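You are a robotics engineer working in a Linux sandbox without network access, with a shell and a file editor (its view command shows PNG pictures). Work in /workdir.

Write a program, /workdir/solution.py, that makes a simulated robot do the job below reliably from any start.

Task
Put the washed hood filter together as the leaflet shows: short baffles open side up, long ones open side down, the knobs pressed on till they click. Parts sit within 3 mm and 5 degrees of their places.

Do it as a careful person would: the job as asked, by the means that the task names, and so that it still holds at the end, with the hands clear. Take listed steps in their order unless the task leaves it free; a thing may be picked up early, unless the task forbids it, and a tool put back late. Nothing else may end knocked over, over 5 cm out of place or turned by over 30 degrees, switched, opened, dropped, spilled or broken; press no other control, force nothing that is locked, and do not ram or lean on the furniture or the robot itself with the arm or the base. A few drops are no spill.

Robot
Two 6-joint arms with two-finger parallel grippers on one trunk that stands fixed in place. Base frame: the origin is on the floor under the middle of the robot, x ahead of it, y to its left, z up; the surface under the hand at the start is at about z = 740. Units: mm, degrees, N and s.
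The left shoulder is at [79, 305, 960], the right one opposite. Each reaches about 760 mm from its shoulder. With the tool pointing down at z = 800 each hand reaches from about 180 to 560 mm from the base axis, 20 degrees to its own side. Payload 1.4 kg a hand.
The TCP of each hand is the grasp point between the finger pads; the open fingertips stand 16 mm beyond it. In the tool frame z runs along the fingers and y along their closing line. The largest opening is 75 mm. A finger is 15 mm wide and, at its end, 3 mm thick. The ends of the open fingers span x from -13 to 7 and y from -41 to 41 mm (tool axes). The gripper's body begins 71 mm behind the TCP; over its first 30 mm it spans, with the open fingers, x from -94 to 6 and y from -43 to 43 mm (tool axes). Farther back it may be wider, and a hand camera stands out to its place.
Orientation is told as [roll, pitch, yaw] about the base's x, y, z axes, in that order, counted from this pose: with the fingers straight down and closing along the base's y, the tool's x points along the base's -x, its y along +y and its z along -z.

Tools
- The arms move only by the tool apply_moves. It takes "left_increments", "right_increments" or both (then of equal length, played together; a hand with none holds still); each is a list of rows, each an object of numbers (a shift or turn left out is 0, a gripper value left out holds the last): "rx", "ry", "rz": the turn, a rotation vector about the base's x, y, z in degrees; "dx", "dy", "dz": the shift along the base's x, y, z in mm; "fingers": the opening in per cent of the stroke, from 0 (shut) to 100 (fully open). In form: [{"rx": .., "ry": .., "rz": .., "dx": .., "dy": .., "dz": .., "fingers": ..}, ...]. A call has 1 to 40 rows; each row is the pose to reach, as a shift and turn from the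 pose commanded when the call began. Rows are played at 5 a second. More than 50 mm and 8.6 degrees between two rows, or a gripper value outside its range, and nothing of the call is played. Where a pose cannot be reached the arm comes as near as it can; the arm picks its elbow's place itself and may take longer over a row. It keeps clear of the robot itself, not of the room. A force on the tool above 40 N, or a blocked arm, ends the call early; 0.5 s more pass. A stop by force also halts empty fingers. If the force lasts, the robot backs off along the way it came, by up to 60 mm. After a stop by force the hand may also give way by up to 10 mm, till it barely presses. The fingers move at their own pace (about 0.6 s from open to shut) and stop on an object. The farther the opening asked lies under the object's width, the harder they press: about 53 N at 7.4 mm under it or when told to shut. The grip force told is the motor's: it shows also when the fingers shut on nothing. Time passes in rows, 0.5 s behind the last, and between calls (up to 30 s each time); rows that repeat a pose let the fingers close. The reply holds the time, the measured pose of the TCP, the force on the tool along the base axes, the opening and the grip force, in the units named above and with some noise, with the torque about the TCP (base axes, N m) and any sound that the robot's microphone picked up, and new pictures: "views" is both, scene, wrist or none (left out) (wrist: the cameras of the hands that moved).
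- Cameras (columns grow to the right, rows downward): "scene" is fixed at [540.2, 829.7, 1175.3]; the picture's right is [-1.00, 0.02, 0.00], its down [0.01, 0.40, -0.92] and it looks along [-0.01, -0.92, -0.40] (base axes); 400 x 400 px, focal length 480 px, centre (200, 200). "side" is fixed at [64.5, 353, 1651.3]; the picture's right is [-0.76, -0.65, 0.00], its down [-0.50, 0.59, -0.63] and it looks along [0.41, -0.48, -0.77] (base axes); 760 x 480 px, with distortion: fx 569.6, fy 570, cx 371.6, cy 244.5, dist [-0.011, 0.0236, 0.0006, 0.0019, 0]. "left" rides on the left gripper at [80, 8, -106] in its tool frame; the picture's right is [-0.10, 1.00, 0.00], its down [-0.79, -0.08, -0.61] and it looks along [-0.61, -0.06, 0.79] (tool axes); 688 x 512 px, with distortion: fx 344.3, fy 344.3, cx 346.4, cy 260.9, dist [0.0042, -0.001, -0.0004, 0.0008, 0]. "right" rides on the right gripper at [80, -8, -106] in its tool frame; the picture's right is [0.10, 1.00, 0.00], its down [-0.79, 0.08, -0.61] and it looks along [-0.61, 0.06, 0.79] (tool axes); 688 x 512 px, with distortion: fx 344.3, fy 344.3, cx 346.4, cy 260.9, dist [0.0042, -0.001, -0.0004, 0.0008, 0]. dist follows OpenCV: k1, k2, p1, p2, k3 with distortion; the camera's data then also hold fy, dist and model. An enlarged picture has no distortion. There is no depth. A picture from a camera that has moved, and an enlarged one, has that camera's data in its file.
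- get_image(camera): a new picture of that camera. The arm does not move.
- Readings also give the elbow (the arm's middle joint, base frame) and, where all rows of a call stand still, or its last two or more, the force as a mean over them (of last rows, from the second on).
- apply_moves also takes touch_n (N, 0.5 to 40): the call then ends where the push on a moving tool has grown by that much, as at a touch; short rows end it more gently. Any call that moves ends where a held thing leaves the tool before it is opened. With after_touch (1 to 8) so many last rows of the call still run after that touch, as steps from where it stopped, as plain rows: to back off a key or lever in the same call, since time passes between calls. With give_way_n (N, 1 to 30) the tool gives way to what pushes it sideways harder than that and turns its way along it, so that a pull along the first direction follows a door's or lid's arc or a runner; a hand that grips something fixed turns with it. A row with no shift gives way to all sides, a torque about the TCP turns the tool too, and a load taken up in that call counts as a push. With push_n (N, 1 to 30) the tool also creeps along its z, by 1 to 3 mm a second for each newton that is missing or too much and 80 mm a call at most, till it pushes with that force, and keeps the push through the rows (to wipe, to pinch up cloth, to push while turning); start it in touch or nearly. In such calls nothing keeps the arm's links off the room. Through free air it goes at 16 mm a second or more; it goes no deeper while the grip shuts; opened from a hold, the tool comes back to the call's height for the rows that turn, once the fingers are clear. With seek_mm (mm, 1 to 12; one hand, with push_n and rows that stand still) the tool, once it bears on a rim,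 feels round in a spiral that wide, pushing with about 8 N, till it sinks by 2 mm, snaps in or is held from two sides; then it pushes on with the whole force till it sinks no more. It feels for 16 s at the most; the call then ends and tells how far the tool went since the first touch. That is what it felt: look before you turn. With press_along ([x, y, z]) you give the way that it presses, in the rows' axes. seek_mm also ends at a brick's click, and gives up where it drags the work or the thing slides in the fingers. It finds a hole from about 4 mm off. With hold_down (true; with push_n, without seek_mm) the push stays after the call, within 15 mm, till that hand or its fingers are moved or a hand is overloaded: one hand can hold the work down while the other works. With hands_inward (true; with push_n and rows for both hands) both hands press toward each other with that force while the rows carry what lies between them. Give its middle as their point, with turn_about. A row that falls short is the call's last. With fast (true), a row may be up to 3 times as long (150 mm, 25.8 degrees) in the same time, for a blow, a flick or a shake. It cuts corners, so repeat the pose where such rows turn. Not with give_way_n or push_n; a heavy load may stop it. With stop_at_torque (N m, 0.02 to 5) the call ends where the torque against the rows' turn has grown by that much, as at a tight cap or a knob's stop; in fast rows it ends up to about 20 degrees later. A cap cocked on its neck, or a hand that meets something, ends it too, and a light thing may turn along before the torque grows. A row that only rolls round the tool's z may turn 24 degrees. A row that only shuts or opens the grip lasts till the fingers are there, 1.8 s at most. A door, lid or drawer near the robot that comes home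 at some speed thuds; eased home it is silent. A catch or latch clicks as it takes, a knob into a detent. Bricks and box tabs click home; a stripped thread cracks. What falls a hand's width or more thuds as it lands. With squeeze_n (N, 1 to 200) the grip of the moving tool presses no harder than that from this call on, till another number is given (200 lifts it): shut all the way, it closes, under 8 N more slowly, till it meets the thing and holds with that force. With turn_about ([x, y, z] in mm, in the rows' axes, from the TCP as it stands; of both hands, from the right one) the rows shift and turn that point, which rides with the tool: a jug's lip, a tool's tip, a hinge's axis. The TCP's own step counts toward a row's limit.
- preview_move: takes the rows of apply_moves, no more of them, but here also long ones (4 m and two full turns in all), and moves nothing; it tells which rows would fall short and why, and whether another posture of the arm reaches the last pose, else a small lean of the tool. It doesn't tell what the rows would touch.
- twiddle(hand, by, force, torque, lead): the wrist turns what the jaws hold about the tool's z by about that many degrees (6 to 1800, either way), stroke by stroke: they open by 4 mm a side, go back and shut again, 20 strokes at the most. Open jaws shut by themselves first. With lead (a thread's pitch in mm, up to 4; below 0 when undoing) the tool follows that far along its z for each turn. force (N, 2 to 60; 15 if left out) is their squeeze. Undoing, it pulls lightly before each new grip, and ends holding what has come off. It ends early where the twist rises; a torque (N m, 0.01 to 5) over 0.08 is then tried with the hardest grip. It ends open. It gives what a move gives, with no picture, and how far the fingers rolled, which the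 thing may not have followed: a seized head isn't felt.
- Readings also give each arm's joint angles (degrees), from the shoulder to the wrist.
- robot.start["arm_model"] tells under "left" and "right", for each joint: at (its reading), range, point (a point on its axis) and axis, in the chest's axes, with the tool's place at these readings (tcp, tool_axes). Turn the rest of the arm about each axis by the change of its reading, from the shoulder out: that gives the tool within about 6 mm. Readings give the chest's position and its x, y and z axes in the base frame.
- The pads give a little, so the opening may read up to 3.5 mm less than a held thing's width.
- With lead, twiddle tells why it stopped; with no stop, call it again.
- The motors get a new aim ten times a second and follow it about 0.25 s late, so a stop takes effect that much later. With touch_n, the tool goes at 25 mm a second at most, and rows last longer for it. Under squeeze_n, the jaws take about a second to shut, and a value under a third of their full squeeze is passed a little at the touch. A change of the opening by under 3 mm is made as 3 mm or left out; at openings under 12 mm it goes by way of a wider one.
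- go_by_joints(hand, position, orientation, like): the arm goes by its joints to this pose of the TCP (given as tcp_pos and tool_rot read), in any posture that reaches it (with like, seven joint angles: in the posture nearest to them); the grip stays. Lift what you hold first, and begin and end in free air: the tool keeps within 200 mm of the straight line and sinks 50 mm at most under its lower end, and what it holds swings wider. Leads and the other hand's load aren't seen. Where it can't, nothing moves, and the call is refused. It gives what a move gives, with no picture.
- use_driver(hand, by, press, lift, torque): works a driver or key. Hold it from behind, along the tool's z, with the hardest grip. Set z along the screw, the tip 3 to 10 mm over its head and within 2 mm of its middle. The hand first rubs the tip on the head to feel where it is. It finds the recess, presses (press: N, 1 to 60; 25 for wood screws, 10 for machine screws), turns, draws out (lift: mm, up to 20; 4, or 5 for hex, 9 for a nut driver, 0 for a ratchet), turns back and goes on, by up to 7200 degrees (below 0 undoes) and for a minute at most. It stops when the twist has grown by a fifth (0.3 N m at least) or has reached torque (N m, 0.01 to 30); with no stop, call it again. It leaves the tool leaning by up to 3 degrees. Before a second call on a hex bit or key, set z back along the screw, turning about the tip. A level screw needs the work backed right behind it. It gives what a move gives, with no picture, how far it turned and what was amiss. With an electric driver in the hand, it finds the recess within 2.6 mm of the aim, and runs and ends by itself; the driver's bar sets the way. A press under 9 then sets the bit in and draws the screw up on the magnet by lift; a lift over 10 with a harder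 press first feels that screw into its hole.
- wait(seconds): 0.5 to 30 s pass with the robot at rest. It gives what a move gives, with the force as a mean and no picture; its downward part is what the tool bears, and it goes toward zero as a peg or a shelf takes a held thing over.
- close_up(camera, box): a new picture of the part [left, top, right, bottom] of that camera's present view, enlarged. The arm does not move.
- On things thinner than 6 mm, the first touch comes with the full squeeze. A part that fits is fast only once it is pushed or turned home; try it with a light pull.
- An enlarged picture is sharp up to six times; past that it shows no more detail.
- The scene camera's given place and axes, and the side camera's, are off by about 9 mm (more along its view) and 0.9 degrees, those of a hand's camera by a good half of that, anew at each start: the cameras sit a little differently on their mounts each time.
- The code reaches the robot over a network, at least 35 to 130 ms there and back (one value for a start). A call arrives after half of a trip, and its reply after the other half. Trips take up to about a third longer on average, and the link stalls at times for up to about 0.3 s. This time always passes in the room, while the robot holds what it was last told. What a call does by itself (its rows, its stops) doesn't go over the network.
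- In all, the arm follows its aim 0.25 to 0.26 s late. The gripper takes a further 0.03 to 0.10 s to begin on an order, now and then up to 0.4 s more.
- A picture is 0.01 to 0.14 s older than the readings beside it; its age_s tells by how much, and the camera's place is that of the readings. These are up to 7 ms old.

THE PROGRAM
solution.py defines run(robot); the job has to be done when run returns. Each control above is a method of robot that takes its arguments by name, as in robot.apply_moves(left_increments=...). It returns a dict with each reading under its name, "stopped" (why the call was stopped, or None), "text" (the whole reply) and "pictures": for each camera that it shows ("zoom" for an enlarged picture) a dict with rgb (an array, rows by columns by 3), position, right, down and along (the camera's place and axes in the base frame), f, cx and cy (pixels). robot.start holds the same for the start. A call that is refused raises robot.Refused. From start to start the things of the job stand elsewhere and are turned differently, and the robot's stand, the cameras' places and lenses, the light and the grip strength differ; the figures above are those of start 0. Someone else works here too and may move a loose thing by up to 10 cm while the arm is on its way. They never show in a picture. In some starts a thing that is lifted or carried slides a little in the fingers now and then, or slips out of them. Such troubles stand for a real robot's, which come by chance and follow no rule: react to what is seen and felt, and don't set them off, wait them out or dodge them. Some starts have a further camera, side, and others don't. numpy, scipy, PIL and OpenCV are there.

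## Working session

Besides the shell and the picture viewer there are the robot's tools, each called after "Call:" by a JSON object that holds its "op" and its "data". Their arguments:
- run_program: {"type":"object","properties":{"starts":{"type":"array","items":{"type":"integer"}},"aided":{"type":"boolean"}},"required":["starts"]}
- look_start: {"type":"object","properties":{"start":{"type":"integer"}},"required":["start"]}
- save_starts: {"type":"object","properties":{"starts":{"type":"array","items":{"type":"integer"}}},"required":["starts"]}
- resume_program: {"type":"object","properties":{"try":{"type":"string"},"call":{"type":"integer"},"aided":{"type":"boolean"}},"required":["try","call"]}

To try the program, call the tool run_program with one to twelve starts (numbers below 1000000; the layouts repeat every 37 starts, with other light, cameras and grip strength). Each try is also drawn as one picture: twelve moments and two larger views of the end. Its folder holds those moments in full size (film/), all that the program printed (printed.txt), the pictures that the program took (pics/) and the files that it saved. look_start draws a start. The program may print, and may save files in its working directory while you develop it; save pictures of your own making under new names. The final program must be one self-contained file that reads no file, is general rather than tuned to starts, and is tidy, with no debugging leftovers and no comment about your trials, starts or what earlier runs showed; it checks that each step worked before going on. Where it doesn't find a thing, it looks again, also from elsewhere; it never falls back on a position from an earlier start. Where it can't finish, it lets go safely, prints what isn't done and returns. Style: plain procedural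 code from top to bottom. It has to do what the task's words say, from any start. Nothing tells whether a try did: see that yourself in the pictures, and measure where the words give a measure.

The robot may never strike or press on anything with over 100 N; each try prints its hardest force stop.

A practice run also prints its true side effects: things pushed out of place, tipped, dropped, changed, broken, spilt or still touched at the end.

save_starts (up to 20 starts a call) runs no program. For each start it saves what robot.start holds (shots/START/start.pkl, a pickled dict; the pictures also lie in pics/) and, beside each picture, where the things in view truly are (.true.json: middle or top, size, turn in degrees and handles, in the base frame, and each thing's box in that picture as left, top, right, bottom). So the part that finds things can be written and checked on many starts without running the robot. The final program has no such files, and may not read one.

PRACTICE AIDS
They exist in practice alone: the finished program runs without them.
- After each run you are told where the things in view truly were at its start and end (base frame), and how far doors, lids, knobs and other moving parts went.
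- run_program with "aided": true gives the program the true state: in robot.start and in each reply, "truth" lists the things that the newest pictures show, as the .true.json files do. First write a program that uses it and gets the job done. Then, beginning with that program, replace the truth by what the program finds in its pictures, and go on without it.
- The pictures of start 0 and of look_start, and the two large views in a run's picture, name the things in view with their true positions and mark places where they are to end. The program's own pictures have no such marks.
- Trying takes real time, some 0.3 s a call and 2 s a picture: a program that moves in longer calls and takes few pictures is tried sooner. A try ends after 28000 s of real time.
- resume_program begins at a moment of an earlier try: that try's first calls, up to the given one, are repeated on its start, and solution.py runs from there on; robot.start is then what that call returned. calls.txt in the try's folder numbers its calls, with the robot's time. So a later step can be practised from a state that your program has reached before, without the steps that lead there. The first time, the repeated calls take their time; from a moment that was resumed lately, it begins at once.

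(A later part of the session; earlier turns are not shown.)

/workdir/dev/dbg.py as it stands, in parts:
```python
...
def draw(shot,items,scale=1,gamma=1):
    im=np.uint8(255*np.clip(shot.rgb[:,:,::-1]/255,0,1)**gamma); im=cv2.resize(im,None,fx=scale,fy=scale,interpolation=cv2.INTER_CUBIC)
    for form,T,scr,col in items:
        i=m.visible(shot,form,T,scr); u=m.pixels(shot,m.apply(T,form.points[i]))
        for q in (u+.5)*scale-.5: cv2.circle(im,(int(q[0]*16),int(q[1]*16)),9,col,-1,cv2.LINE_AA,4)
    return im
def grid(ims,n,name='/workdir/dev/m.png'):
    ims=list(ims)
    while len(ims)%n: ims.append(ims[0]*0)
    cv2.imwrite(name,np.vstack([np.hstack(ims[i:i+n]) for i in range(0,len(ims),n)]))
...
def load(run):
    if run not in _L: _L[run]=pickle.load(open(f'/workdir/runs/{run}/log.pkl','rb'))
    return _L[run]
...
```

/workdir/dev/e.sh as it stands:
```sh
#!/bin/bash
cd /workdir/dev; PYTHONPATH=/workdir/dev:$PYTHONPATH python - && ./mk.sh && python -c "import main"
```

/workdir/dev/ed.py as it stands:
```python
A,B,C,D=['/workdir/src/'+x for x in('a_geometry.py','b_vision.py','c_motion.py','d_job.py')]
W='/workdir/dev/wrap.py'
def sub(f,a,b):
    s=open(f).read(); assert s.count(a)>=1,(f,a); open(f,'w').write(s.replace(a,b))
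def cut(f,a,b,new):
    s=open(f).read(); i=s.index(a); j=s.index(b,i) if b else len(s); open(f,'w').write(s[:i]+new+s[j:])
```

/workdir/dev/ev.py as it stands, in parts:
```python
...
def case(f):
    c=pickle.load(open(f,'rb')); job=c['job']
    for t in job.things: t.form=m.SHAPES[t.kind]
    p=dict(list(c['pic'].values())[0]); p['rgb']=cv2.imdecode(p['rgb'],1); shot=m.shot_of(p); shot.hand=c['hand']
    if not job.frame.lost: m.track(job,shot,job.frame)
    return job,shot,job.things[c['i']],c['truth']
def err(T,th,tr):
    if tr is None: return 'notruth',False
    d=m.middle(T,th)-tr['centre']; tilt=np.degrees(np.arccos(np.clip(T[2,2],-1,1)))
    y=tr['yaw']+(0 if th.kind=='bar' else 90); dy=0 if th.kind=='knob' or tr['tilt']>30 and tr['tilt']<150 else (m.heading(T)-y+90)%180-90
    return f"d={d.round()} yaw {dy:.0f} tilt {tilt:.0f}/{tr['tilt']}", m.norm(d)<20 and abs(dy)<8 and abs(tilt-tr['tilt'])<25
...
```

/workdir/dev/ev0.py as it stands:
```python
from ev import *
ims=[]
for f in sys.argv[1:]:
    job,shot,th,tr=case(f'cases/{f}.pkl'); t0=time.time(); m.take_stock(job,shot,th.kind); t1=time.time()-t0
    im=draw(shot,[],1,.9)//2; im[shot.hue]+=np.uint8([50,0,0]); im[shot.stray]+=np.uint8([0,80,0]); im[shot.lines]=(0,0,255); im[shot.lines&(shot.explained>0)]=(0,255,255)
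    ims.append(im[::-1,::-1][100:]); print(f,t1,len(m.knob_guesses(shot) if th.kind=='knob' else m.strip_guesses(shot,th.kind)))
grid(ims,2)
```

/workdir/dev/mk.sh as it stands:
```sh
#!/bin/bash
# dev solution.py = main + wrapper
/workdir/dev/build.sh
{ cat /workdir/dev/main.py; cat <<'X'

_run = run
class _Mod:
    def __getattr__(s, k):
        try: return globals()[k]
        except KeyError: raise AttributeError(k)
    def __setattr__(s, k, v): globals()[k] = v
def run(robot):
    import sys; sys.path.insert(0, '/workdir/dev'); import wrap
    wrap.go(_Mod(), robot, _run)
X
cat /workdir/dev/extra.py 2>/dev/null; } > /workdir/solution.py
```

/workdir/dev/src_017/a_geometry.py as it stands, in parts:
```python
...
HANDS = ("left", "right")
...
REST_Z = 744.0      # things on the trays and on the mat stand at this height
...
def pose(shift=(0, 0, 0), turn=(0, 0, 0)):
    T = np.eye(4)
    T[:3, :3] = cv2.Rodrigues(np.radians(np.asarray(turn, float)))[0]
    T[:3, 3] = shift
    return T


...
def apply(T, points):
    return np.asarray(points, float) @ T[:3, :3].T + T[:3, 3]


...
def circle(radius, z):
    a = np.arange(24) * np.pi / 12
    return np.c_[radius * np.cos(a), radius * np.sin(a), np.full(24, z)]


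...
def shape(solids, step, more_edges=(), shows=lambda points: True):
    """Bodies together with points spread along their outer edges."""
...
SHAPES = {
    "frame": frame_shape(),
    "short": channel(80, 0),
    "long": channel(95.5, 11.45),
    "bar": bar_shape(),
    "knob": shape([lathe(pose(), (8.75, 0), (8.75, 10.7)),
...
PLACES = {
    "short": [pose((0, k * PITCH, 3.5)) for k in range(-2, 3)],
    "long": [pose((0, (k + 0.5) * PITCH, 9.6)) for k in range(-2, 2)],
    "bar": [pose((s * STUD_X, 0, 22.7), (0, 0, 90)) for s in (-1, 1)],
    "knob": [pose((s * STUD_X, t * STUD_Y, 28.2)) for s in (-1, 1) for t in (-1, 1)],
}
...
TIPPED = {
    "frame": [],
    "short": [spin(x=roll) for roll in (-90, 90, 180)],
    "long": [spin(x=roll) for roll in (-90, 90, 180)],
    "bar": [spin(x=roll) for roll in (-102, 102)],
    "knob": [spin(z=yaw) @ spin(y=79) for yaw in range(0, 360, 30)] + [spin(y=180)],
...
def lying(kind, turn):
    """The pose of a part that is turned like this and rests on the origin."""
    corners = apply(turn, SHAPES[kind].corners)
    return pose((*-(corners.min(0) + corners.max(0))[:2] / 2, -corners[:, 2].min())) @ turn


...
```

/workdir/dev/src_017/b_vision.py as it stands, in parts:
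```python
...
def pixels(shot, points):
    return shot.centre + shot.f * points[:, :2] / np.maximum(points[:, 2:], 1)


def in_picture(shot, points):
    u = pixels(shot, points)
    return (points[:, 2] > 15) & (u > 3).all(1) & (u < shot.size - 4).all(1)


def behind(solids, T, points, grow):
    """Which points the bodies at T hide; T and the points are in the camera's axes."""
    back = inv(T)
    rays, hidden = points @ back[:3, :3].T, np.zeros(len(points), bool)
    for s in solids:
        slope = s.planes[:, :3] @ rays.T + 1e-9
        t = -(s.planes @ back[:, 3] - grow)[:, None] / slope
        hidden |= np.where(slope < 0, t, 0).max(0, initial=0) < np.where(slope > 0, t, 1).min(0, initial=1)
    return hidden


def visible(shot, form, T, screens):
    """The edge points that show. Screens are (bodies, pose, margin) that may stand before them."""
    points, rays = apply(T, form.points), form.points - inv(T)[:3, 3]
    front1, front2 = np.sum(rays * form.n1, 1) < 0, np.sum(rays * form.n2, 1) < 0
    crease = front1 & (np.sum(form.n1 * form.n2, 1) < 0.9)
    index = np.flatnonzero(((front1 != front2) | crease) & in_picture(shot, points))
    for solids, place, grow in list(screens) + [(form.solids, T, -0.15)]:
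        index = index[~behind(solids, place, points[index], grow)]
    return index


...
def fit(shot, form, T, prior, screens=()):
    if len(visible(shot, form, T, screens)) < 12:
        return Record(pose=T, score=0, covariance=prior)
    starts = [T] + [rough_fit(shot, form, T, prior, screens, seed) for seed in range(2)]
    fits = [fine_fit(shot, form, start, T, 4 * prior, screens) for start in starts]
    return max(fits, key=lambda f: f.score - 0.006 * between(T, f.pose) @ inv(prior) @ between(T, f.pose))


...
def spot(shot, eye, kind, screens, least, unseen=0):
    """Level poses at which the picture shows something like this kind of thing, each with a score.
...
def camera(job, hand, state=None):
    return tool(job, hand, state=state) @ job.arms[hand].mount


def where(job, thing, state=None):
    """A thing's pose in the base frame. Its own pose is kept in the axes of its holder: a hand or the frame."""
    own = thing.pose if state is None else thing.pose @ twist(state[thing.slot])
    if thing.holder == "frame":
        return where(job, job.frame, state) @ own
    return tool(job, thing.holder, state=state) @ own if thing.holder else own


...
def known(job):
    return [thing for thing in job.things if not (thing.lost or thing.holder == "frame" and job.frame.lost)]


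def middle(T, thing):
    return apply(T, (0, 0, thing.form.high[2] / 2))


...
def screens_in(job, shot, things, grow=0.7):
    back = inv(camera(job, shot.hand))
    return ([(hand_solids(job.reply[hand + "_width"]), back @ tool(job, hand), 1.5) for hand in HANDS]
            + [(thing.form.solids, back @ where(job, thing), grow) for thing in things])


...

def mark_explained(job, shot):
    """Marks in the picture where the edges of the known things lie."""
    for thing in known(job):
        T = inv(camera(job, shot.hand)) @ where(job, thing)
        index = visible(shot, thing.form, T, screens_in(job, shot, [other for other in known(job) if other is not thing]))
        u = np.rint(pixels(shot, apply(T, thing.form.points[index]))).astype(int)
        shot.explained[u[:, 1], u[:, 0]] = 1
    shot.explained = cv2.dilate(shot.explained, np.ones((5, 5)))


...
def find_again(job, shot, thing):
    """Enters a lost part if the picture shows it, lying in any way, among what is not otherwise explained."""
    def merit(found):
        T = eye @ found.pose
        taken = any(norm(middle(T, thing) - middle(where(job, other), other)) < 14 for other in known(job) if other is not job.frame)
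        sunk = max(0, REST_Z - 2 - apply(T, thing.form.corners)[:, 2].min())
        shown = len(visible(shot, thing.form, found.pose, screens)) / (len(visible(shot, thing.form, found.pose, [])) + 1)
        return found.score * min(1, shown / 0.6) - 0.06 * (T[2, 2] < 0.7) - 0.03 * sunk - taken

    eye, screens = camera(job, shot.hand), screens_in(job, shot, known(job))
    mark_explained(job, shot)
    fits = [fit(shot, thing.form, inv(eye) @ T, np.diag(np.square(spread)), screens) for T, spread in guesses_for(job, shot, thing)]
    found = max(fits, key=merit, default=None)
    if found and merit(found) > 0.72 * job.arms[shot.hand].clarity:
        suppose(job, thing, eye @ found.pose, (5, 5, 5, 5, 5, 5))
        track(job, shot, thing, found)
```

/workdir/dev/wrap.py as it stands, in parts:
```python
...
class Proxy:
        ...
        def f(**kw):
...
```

View /workdir/dev/m.png

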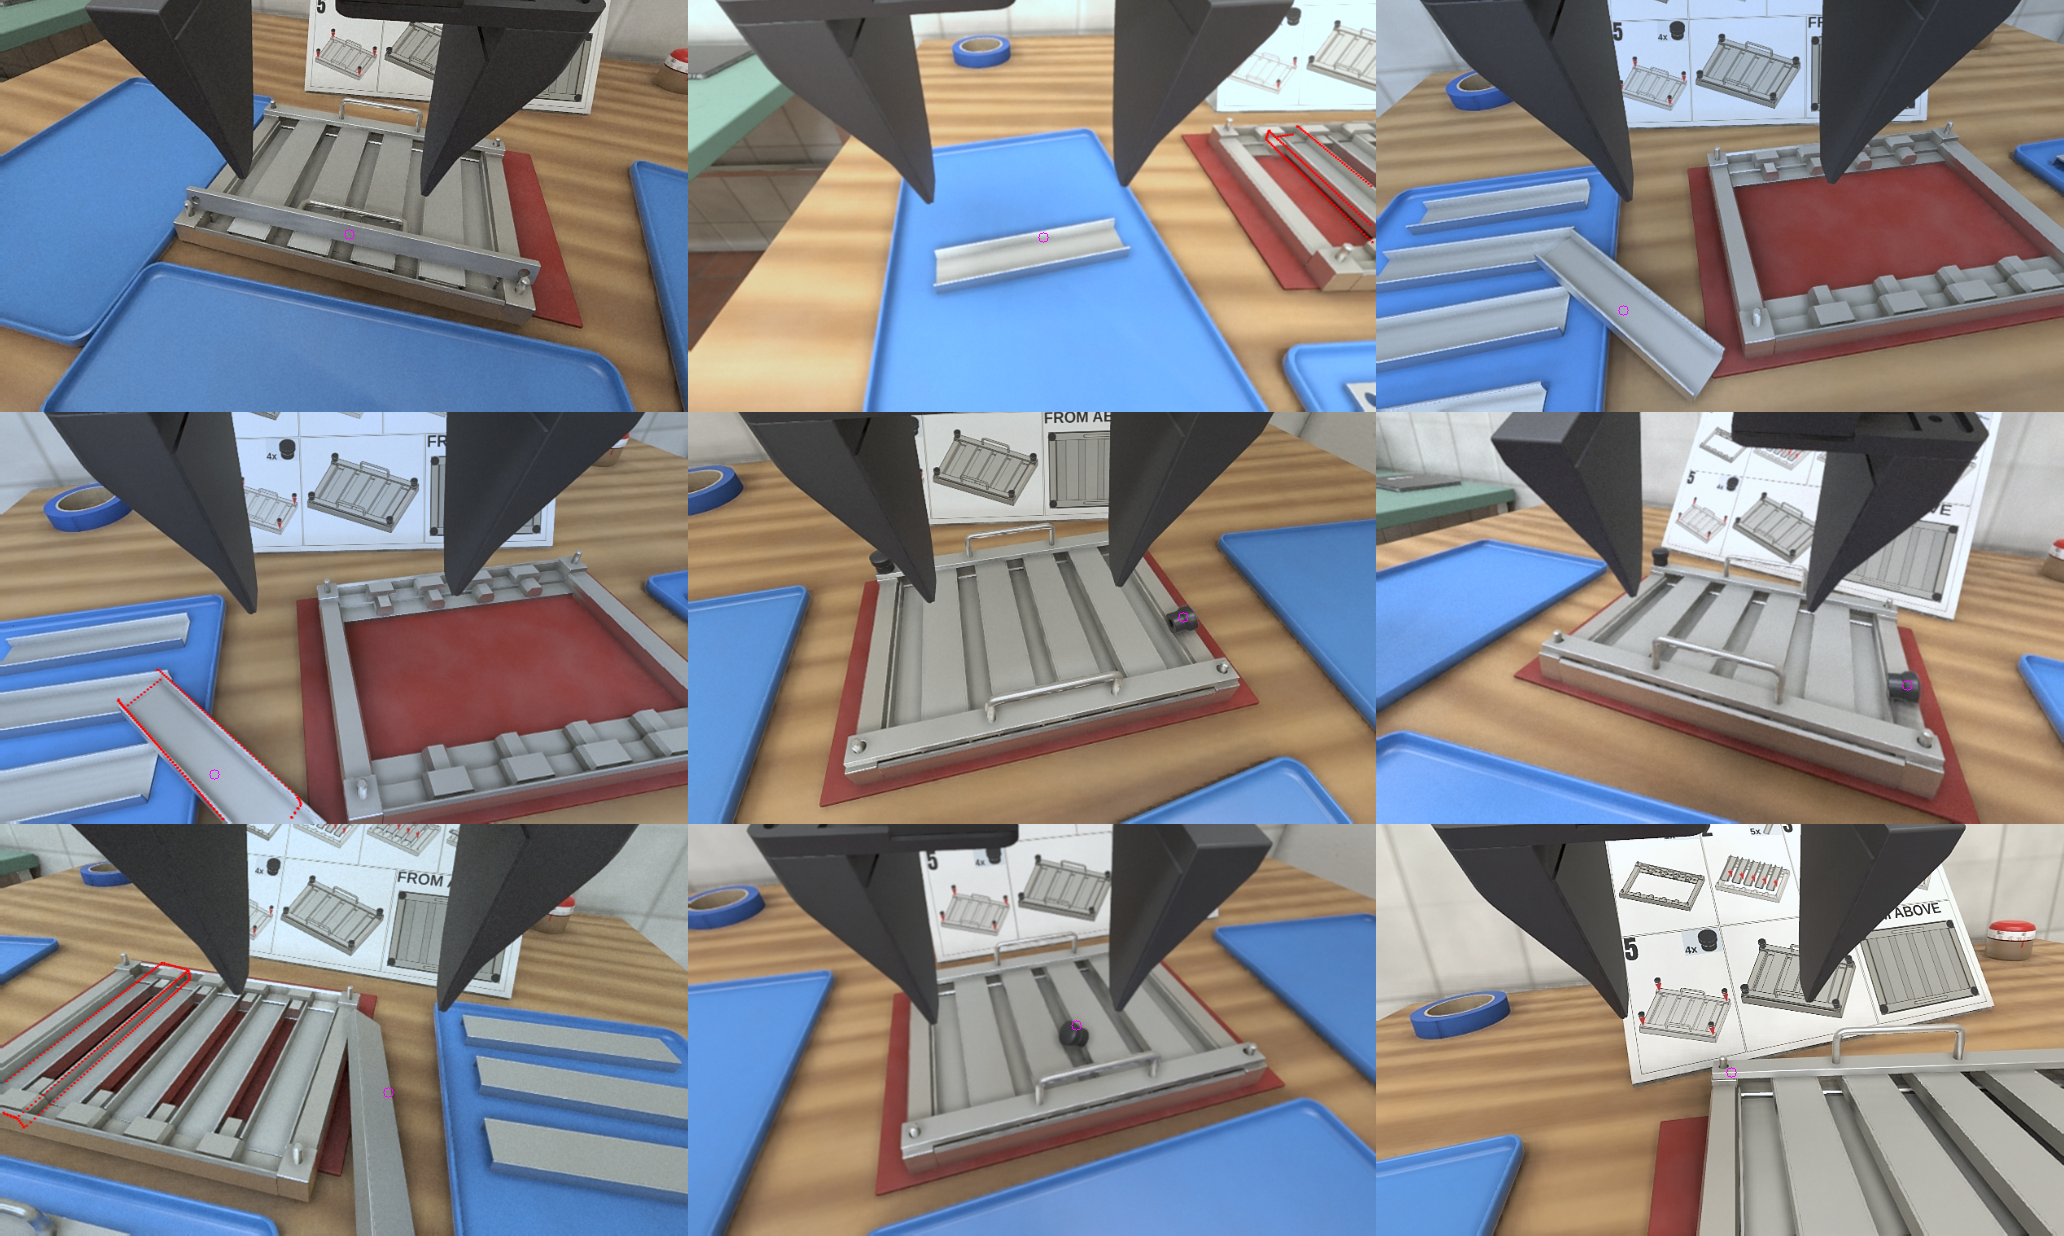

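```bash
cd /workdir; cat > src/b_w_find.py <<'X'


# ---------------------------------------------------------------- finding a lost part

def swollen(mask, size):
    return cv2.dilate(np.uint8(mask), np.ones((size, size))) > 0


def edge_marks(shot, form, T, screens):
    """The pixels on and beside a shape's visible edges."""
    index, marks = visible(shot, form, T, screens), np.zeros(shot.grey.shape, np.uint8)
    ends = [pixels(shot, apply(T, form.points[index] + reach * form.along[index])) for reach in (-1.5, 1.5)]
    cv2.polylines(marks, list(np.int32(np.rint(np.stack(ends, 1)))), False, 1)
    return swollen(marks, 5)


def take_stock(job, shot, kind):
    """Notes for each pixel what the known things explain, and whether it has the colour of this kind of part."""
    shot.eye, shot.screens = camera(job, shot.hand), screens_in(job, shot, known(job))
    for i, thing in enumerate(known(job), len(HANDS)):
        shot.explained[edge_marks(shot, thing.form, shot.screens[i][1], shot.screens[:i] + shot.screens[i + 1:])] = 1
    u = np.stack(np.meshgrid(*map(np.arange, shot.size)), -1)
    shot.rays = np.dstack([(u - shot.centre) / shot.f, np.ones(u.shape[:2])])
    depths = [entry(solids, T, shot.rays.reshape(-1, 3)).reshape(u.shape[:2]) for solids, T, _ in shot.screens]
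    shot.depth, hands = np.min(depths, 0), np.isfinite(np.min(depths[:len(HANDS)], 0))
    light = shot.tone.max(2)
    dark = light < np.median(light[~hands]) - 0.55
    shot.hue = (dark if kind == "knob" else (shot.grey > 0.5) & ~dark) & ~hands
    alike = [d for d, thing in zip(depths[len(HANDS):], known(job)) if (thing.kind == "knob") == (kind == "knob")]
    shot.stray = shot.hue & ~swollen(np.any(np.isfinite(alike + depths[:len(HANDS)]), 0), 7)
    shot.lines = cv2.Canny(np.uint8(np.clip(110 * (shot.tone - 3.3), 0, 255)), 14, 28, L2gradient=True) > 0


def at_height(shot, u, height):
    """The points at this height over the table that show at these pixels."""
    rays = np.c_[(u - shot.centre) / shot.f, np.ones(len(u))] @ shot.eye[:3, :3].T
    return shot.eye[:3, 3] + rays * (REST_Z + height - shot.eye[2, 3]) / np.minimum(rays[:, 2:], -0.01)


def knob_guesses(shot):
    """Poses of a knob at the thickest dark patches that nothing explains."""
    room, guesses = cv2.distanceTransform(cv2.medianBlur(np.uint8(shot.stray), 5), cv2.DIST_L2, 3), []
    fall = -shot.rays @ shot.up
    room *= (shot.eye[2, 3] - REST_Z) / shot.f / np.maximum(fall, 0.1) * (fall > 0.3)
    for _ in range(4):
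        _, radius, _, u = cv2.minMaxLoc(room)
        if radius < 5:
            break
        cv2.circle(room, u, 25, 0, -1)
        for height in (10, 35) if np.isfinite(shot.depth[u[::-1]]) else (10,):
            T = pose(at_height(shot, np.array([u]), height)[0] - (0, 0, 10))
            guesses += [(T @ lying("knob", turn), (4, 4, 4, 12, 12, 0.1)) for turn in [pose()] + TIPPED["knob"]]
    return guesses


def strip_guesses(shot, kind):
    """Poses of a baffle or bar along the longest straight edges of metal that nothing explains."""
    lines, edges = cv2.createLineSegmentDetector().detect(np.uint8(np.clip(shot.rgb.min(2), 0, 255)))[0], []
    for ends in () if lines is None else lines.reshape(-1, 2, 2):
        (a, b), across = at_height(shot, ends, 20), (ends[1] - ends[0])[::-1] * (1, -1) / norm(ends[1] - ends[0])
        on, *beside = (tuple(np.clip(np.linspace(*ends, 30) + k * across, 0, shot.size - 1).astype(int).T[::-1]) for k in (0, -4, 4))
        length = norm(b - a) * (1 - shot.explained[on].mean()) * max(shot.hue[side].mean() for side in beside)
        if length > 25 and max(a[0], b[0]) < 780 and max(norm(p - shot.eye[:3, 3]) for p in (a, b)) < 550:
            edges.append((length, a, b))
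    half, width, _ = SHAPES[kind].high
    guesses = []
    for _, a, b in sorted(edges, key=lambda edge: -edge[0])[:6]:
        T, spare = pose((a + b) / 2 - (0, 0, 13), (0, 0, np.degrees(np.arctan2(*(b - a)[1::-1])))), half - norm(b - a) / 2
        for along in (-spare, spare) if spare > 12 else (0,):
            for aside in (-0.8 * width, 0.8 * width):
                guesses += [(T @ pose((along, aside, 0)) @ lying(kind, turn), (8, 6, 8, 18, 5, 2)) for turn in [pose()] + TIPPED[kind]]
    return guesses


def features(job, shot, thing, found):
    T, form = shot.eye @ found.pose, thing.form
    u = np.clip(pixels(shot, apply(found.pose, form.corners)), 0, shot.size - 1)
    box = tuple(slice(max(int(low) - 9, 0), int(high) + 10) for low, high in zip(u.min(0)[::-1], u.max(0)[::-1]))
    depth = entry(form.solids, found.pose, shot.rays[box].reshape(-1, 3)).reshape(shot.depth[box].shape)
    inside = depth < shot.depth[box]
    plain = ~swollen(~inside, 5) & ~edge_marks(shot, form, found.pose, shot.screens)[box]
    around = swollen(inside, 15) & ~swollen(inside, 5)
    index = visible(shot, form, found.pose, shot.screens)
    shown = len(index) / (len(visible(shot, form, found.pose, [])) + 1)
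    u = np.int32(pixels(shot, apply(found.pose, form.points[index])))
    taken = any(norm(middle(T, thing) - middle(where(job, other), other)) < 14 for other in known(job) if other is not job.frame)
    low = apply(T, form.corners)[:, 2].min() - REST_Z
    return dict(score=found.score, shown=shown, taken=taken, low=low, up=T[2, 2], area=inside.sum() / (np.isfinite(depth).sum() + 1),
                framed=in_picture(shot, apply(found.pose, form.points)).mean(), hue=(shot.hue[box][inside].sum()) / (inside.sum() + 1),
                clutter=(shot.lines[box][plain].sum() + 2) / (plain.sum() + 20), spill=shot.stray[box][around].sum() / (around.sum() + 1),
                stray=shot.stray[box][inside].sum() / (inside.sum() + 1), old=shot.explained[u[:, 1], u[:, 0]].sum() / (len(u) + 1))


def find_again(job, shot, thing):
    """Enters a lost part if the picture shows it, lying in any way, among what is not otherwise explained."""
    take_stock(job, shot, thing.kind)
    kind = thing.kind
    guesses = knob_guesses(shot) if kind == "knob" else strip_guesses(shot, kind)
    n = len(guesses)
    if kind != "knob":
        spots = [T for _, T in spot(shot, shot.eye, kind, screens_in(job, shot, known(job), 4), 0.6, 0.5)[:3]]
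        guesses += [(T @ lying(kind, turn), (8, 5, 5, 8, 3, 3)) for T in spots for turn in [pose()] + TIPPED[kind]]
        guesses += [(T, (8, 5, 5, 8, 3, 3)) for T in [thing.pose] + [job.frame.pose @ place for place in PLACES[kind]]]
    fits = [fit(shot, thing.form, inv(shot.eye) @ T, np.diag(np.square(spread)), shot.screens) for T, spread in guesses]
    shot.fits = [(shot.eye @ f.pose, dict(features(job, shot, thing, f), line=i < n)) for i, f in enumerate(fits) if f.score > 0.15]
X
dev/e.sh <<'X'
from ed import *
cut(B,'def behind(','def visible(','''def entry(solids, T, points, grow=0):
    """At what share of the way from the camera to each point a body at T is met; all in the camera's axes."""
    back = inv(T)
    rays, first = points @ back[:3, :3].T, np.full(len(points), np.inf)
    for s in solids:
        slope = s.planes[:, :3] @ rays.T + 1e-9
        t = -(s.planes @ back[:, 3] - grow)[:, None] / slope
        into = np.where(slope < 0, t, 0).max(0, initial=0)
        first = np.where(into < np.minimum(first, np.where(slope > 0, t, np.inf).min(0, initial=np.inf)), into, first)
    return first


def behind(solids, T, points, grow):
    return entry(solids, T, points, grow) < 1


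''')
cut(B,'\n\ndef mark_explained(',None,'')
open('ed.py','a').write("F='/workdir/src/b_w_find.py'\n")
X
cd dev; python ev0.py 017_start10_40 017_start4_201 017_start14_195 017_start12_366
```

```text
017_start10_40 4.071985244750977 48
017_start4_201 3.444923162460327 80
017_start14_195 3.4853835105895996 80
017_start12_366 4.053045988082886 84
```

View /workdir/dev/m.png

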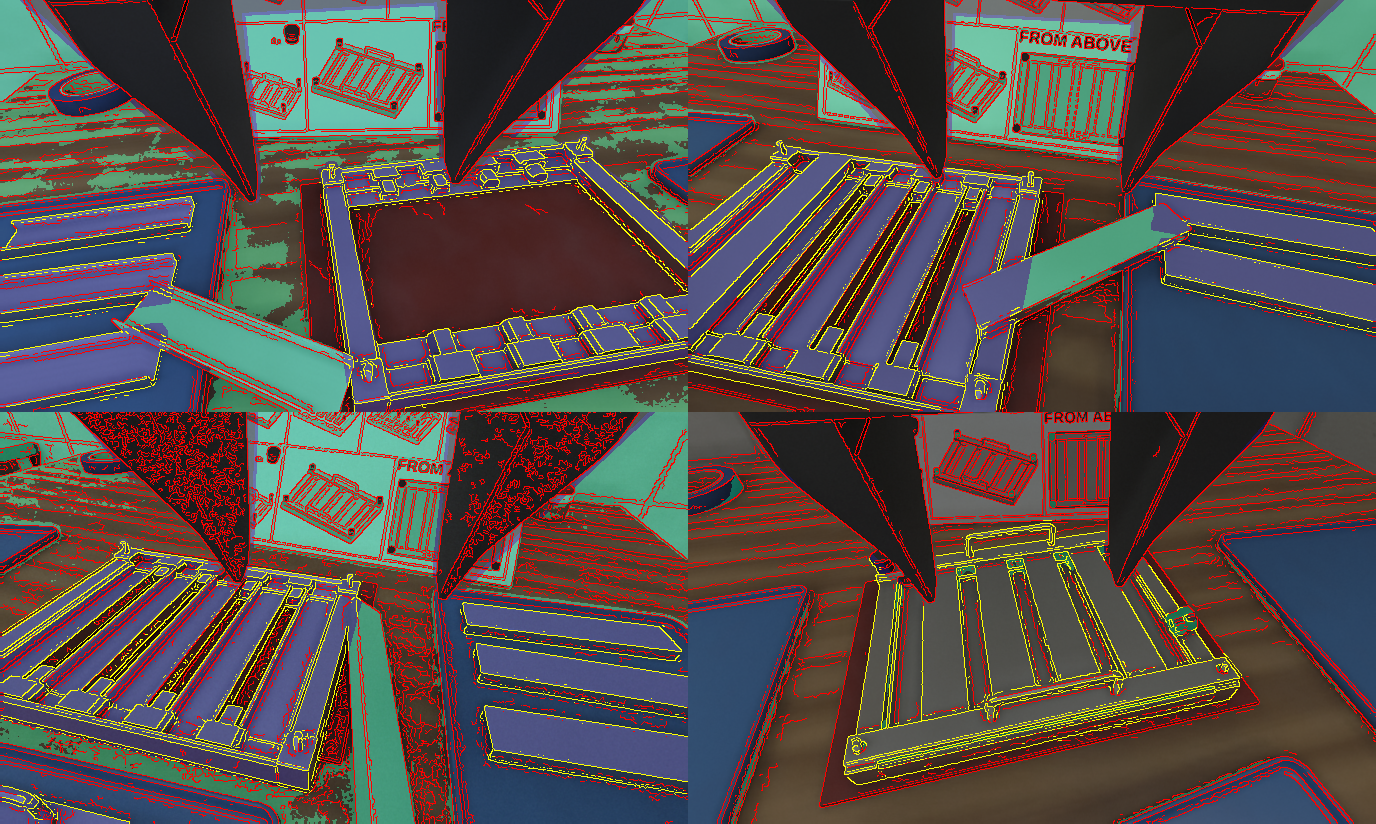

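```bash
cd /workdir/dev; ./e.sh <<'X'
from ed import *
sub(F,"shot.stray = shot.hue & ~swollen(","shot.stray = shot.hue & (np.ptp(shot.tone, axis=2) < 0.17) & ~swollen(")
X
cat > ev1.py <<'X'
from ev import *
def one(f):
    job,shot,th,tr=case(f); t0=time.time(); m.find_again(job,shot,th)
    return os.path.basename(f)[:-4],th.kind,tr,[(T,d,err(T,th,tr)) for T,d in shot.fits],job.arms[shot.hand].clarity,time.time()-t0
if __name__=='__main__':
    import multiprocessing as mp
    fs=sorted(glob.glob('cases/*.pkl')); C=[pickle.load(open(f,'rb')) for f in fs]
    fs=[f for i,(f,c) in enumerate(zip(fs,C)) if c['why']=='drop' or not c['truth'] or c['truth']['tilt'] or i%5==0 or '015_start14' in f]; print(len(fs))
    with mp.Pool(2) as P: R=P.map(one,fs,1)
    pickle.dump(R,open('ev1.pkl','wb')); print(np.mean([r[-1] for r in R]))
X
time python ev1.py
```

```text
75
12.283289492925007
real	7m51.327s
user	13m54.317s
sys	1m20.985s
```

```bash
cd /workdir/dev; cat > ev2.py <<'X'
from dbg import *
import sys
R=pickle.load(open('ev1.pkl','rb'))
def merit(d): return d['score']*min(1,d['shown']/.6)-1.0*d['clutter']-.4*(1-d['hue'])-.6*d['spill']+.1*d['stray']-.03*max(0,-2-d['low'])-d['taken']-.04*(d['up']<.7)-.2*(1-d['framed'])-.2*(1-d['area'])
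fmt=lambda d:' '.join(f"{k[:3]}{float(v):.2f}".replace('0.','.') for k,v in d.items() if k not in('taken',))
G=[]
for n,kind,tr,F,cl,t in R:
    F=sorted(F,key=lambda f:-merit(f[1])); good=[f for f in F if f[2][1]]; bad=[f for f in F if not f[2][1]]
    g=merit(good[0][1]) if good else -9; b=merit(bad[0][1]) if bad else -9; G.append((g/cl,b/cl))
    if g<b+.03 or g<.6*cl:
        print(n,kind,f'cl {cl:.2f}')
        if good: print(f'   + {g:.2f}',fmt(good[0][1]))
        if bad: print(f'   - {b:.2f}',fmt(bad[0][1]),bad[0][2][0])
G=np.array(G); print(np.sort(G[:,0]).round(2)); print((G[:,0]>G[:,1]).sum(),len(G))
X
python ev2.py
```

```text
011_start5_446 knob cl 0.65
   - 0.04 sco.29 sho.57 low16.28 up.88 are.95 fra1.00 hue.56 clu.04 spi.11 str.52 old.64 lin1.00 d=[205. 287.  19.] yaw 0 tilt 28/0
011_start5_472 knob cl 0.64
   - 0.68 sco.81 sho.99 low-.78 up1.00 are1.00 fra1.00 hue.75 clu.08 spi.00 str.52 old.00 lin1.00 d=[ 37. -27.  -1.] yaw 0 tilt 2/0
013_start0_670 bar cl 0.77
   + 0.45 sco.56 sho.70 low14.76 up-.29 are.91 fra1.00 hue.98 clu.05 spi.01 str.03 old.23 lin1.00
   - 0.31 sco.44 sho.81 low15.12 up.99 are.95 fra1.00 hue.89 clu.06 spi.03 str.00 old.34 lin.00 d=[-15.   4.  11.] yaw 0 tilt 10/103
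013_start5_55 short cl 0.71
   + 0.58 sco.63 sho.89 low1.24 up1.00 are.99 fra1.00 hue.99 clu.11 spi.00 str.73 old.35 lin1.00
   - 0.55 sco.65 sho.97 low12.05 up-.99 are1.00 fra1.00 hue.99 clu.12 spi.00 str.69 old.33 lin1.00 d=[-6. -2.  3.] yaw 0 tilt 170/17
013_start7_732 knob cl 0.80
   - -0.14 sco.32 sho.99 low29.82 up.39 are1.00 fra1.00 hue.46 clu.15 spi.16 str.46 old.58 lin1.00 d=[ -99. -158.   35.] yaw 0 tilt 67/88
017_start10_40 short cl 0.69
   + 0.69 sco.73 sho.96 low12.33 up1.00 are1.00 fra.90 hue.98 clu.07 spi.00 str.68 old.12 lin1.00
   - 0.69 sco.78 sho.92 low1.68 up-1.00 are1.00 fra.91 hue1.00 clu.07 spi.05 str.70 old.13 lin.00 d=[  4.  -3. -12.] yaw 1 tilt 175/4
017_start12_337 knob cl 0.78
   - 0.43 sco.60 sho.76 low-1.34 up.64 are.84 fra1.00 hue.99 clu.07 spi.19 str.98 old.05 lin1.00 d=[ 38.  -7. -29.] yaw 0 tilt 50/0
017_start12_366 knob cl 0.78
   + 0.23 sco.49 sho.99 low28.53 up.41 are1.00 fra1.00 hue.78 clu.20 spi.02 str.75 old.47 lin1.00
   - 0.34 sco.68 sho.63 low1.97 up.30 are.99 fra1.00 hue.39 clu.09 spi.00 str.39 old.00 lin1.00 d=[465.  -5. -15.] yaw 0 tilt 73/77
017_start12_369 knob cl 0.68
   + 0.08 sco.42 sho.99 low26.19 up.28 are1.00 fra1.00 hue.71 clu.23 spi.03 str.70 old.37 lin1.00
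   - 0.14 sco.34 sho.99 low-2.87 up.03 are1.00 fra1.00 hue1.00 clu.03 spi.32 str.90 old.00 lin1.00 d=[124. 725. -20.] yaw 0 tilt 89/77
017_start12_374 knob cl 0.80
   + 0.10 sco.36 sho.99 low29.77 up.26 are1.00 fra1.00 hue.68 clu.14 spi.03 str.67 old.45 lin1.00
   - 0.22 sco.63 sho.99 low-3.28 up.08 are.99 fra1.00 hue.32 clu.09 spi.00 str.32 old.00 lin1.00 d=[433.  75. -20.] yaw 0 tilt 86/77
017_start12_377 knob cl 0.71
   + 0.32 sco.60 sho.85 low1.22 up.14 are.98 fra.93 hue.83 clu.18 spi.10 str.82 old.15 lin1.00
   - 0.24 sco.49 sho.98 low25.51 up.94 are1.00 fra.81 hue.80 clu.19 spi.03 str.73 old.22 lin1.00 d=[-9. -2. 10.] yaw 0 tilt 19/77
017_start12_380 knob cl 0.81
   - -0.12 sco.27 sho.85 low18.48 up.13 are1.00 fra1.00 hue.55 clu.18 spi.08 str.55 old.49 lin1.00 d=[ 94. 125.   1.] yaw 0 tilt 82/77
017_start12_383 knob cl 0.71
   - -0.14 sco.25 sho.90 low17.29 up.42 are1.00 fra1.00 hue.45 clu.11 spi.11 str.44 old.52 lin1.00 d=[ 89. 110.   1.] yaw 0 tilt 65/77
017_start14_195 long cl 0.65
   - 0.55 sco.78 sho.81 low-1.18 up1.00 are.98 fra.88 hue1.00 clu.05 spi.00 str.97 old.05 lin.00 d=[ 11.   2. -13.] yaw 0 tilt 5/38
017_start14_200 long cl 0.67
   + 0.46 sco.68 sho.69 low3.30 up.97 are.88 fra.74 hue.67 clu.05 spi.00 str.41 old.18 lin1.00
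   - 0.48 sco.67 sho.81 low6.17 up.62 are.94 fra.66 hue.72 clu.01 spi.00 str.51 old.18 lin1.00 d=[-14.  18.  11.] yaw 0 tilt 52/38
017_start14_204 long cl 0.67
   + 0.54 sco.62 sho1.00 low.05 up.68 are1.00 fra1.00 hue.99 clu.01 spi.20 str.90 old.08 lin1.00
   - 0.70 sco.66 sho1.00 low-1.12 up-.79 are1.00 fra1.00 hue.99 clu.01 spi.00 str.91 old.05 lin1.00 d=[-1.  2.  2.] yaw 0 tilt 142/38
017_start14_333 long cl 0.67
   - 0.49 sco.64 sho.71 low7.69 up.96 are.97 fra1.00 hue.69 clu.06 spi.00 str.37 old.14 lin1.00 d=[-5. 12.  4.] yaw 0 tilt 15/44
017_start19_446 knob cl 0.68
   + 0.30 sco.45 sho.99 low15.72 up.53 are1.00 fra1.00 hue.96 clu.12 spi.13 str.96 old.63 lin1.00
   - 0.20 sco.32 sho.99 low28.99 up.13 are1.00 fra1.00 hue.94 clu.07 spi.15 str.94 old.47 lin1.00 d=[-12.   4.  11.] yaw 0 tilt 83/54
017_start3_406 knob cl 0.72
   - -0.06 sco.31 sho.72 low14.70 up-.15 are.91 fra1.00 hue.42 clu.05 spi.12 str.42 old.56 lin1.00 d=[206. 318.  17.] yaw 0 tilt 99/0
017_start4_171 long cl 0.60
   + 0.47 sco.52 sho.79 low3.44 up.99 are.89 fra1.00 hue1.00 clu.04 spi.01 str.18 old.34 lin1.00
   - 0.51 sco.64 sho.73 low4.75 up-.99 are.75 fra1.00 hue1.00 clu.05 spi.01 str.22 old.29 lin1.00 d=[ 7. -5. -7.] yaw 1 tilt 173/22
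017_start6_216 long cl 0.71
   + 0.73 sco.82 sho.91 low-3.66 up-.96 are.99 fra1.00 hue1.00 clu.10 spi.00 str.96 old.00 lin1.00
   - 0.70 sco.80 sho.93 low2.31 up.96 are.99 fra.85 hue.88 clu.11 spi.00 str.85 old.00 lin1.00 d=[-20.  -3.   5.] yaw -0 tilt 16/168
[-14.01 -13.94 -13.8  -13.41 -12.69 -12.56 -11.49 -11.28 -11.07   0.12   0.13   0.29   0.44   0.45   0.58   0.64   0.64   0.69   0.75   0.77   0.78   0.79   0.8    0.81
   0.82   0.83   0.83   0.86   0.88   0.88   0.89   0.9    0.91   0.92   0.93   0.93   0.93   0.94   0.94   0.95   0.96   0.96   0.96   0.99   0.99   0.99   0.99   1.
   1.     1.01   1.01   1.01   1.02   1.03   1.03   1.04   1.05   1.06   1.08   1.08   1.08   1.09   1.09   1.11   1.12   1.13   1.13   1.14   1.14   1.15   1.21   1.21
   1.22   1.25   1.27]
59 75
```

```bash
cd /workdir/dev; cat > ev3.py <<'X'
from ev import *
ims=[]
for f in sys.argv[1:]:
    job,shot,th,tr=case(f'cases/{f}.pkl'); eye=m.camera(job,shot.hand); u=m.pixels(shot,m.apply(m.inv(eye),[tr['centre']]))[0]
    im=draw(shot,[],1,1); c=cv2.getRectSubPix(im,(90,90),tuple(map(float,u))); c=cv2.resize(c,None,fx=3,fy=3,interpolation=cv2.INTER_CUBIC)[::-1,::-1].copy()
    cv2.putText(c,f[4:],(3,14),0,.5,(0,255,255),1); ims.append(c); x,y=np.clip(u.astype(int),0,shot.size-1)
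    print(f,u.round(),shot.rgb[y,x].round(),np.exp(np.median(shot.tone.max(2)[:300]))-25,np.median(shot.rgb[476:510,220:450]))
grid(ims,6)
X
python ev3.py 011_start5_446 011_start5_472 017_start12_337 017_start12_366 017_start12_369 017_start12_374 017_start12_377 017_start19_446 017_start19_449 017_start3_406 017_start3_373 017_start19_405
```

```text
011_start5_446 [364. 170.] [ 81.  94. 121.] 179.60547 59.655556
011_start5_472 [395. 139.] [104. 153. 223.] 189.95549 62.656086
017_start12_337 [347. 185.] [66. 72. 76.] 164.85954 40.325203
017_start12_366 [194. 206.] [107. 109. 113.] 151.61734 45.0
017_start12_369 [161. 139.] [59. 60. 66.] 172.4932 35.351353
017_start12_374 [255.  54.] [67. 71. 72.] 161.82738 37.324562
017_start12_377 [361.  28.] [81. 86. 92.] 169.88737 36.675438
017_start19_446 [303. 202.] [88. 92. 97.] 158.99217 41.247864
017_start19_449 [284. 180.] [36. 36. 37.] 137.9197 28.355556
017_start3_406 [296.  98.] [62. 66. 74.] 148.32996 35.675674
017_start3_373 [280. 141.] [58. 58. 58.] 161.75977 42.65116
017_start19_405 [349. 157.] [55. 57. 58.] 159.55023 45.67376
```

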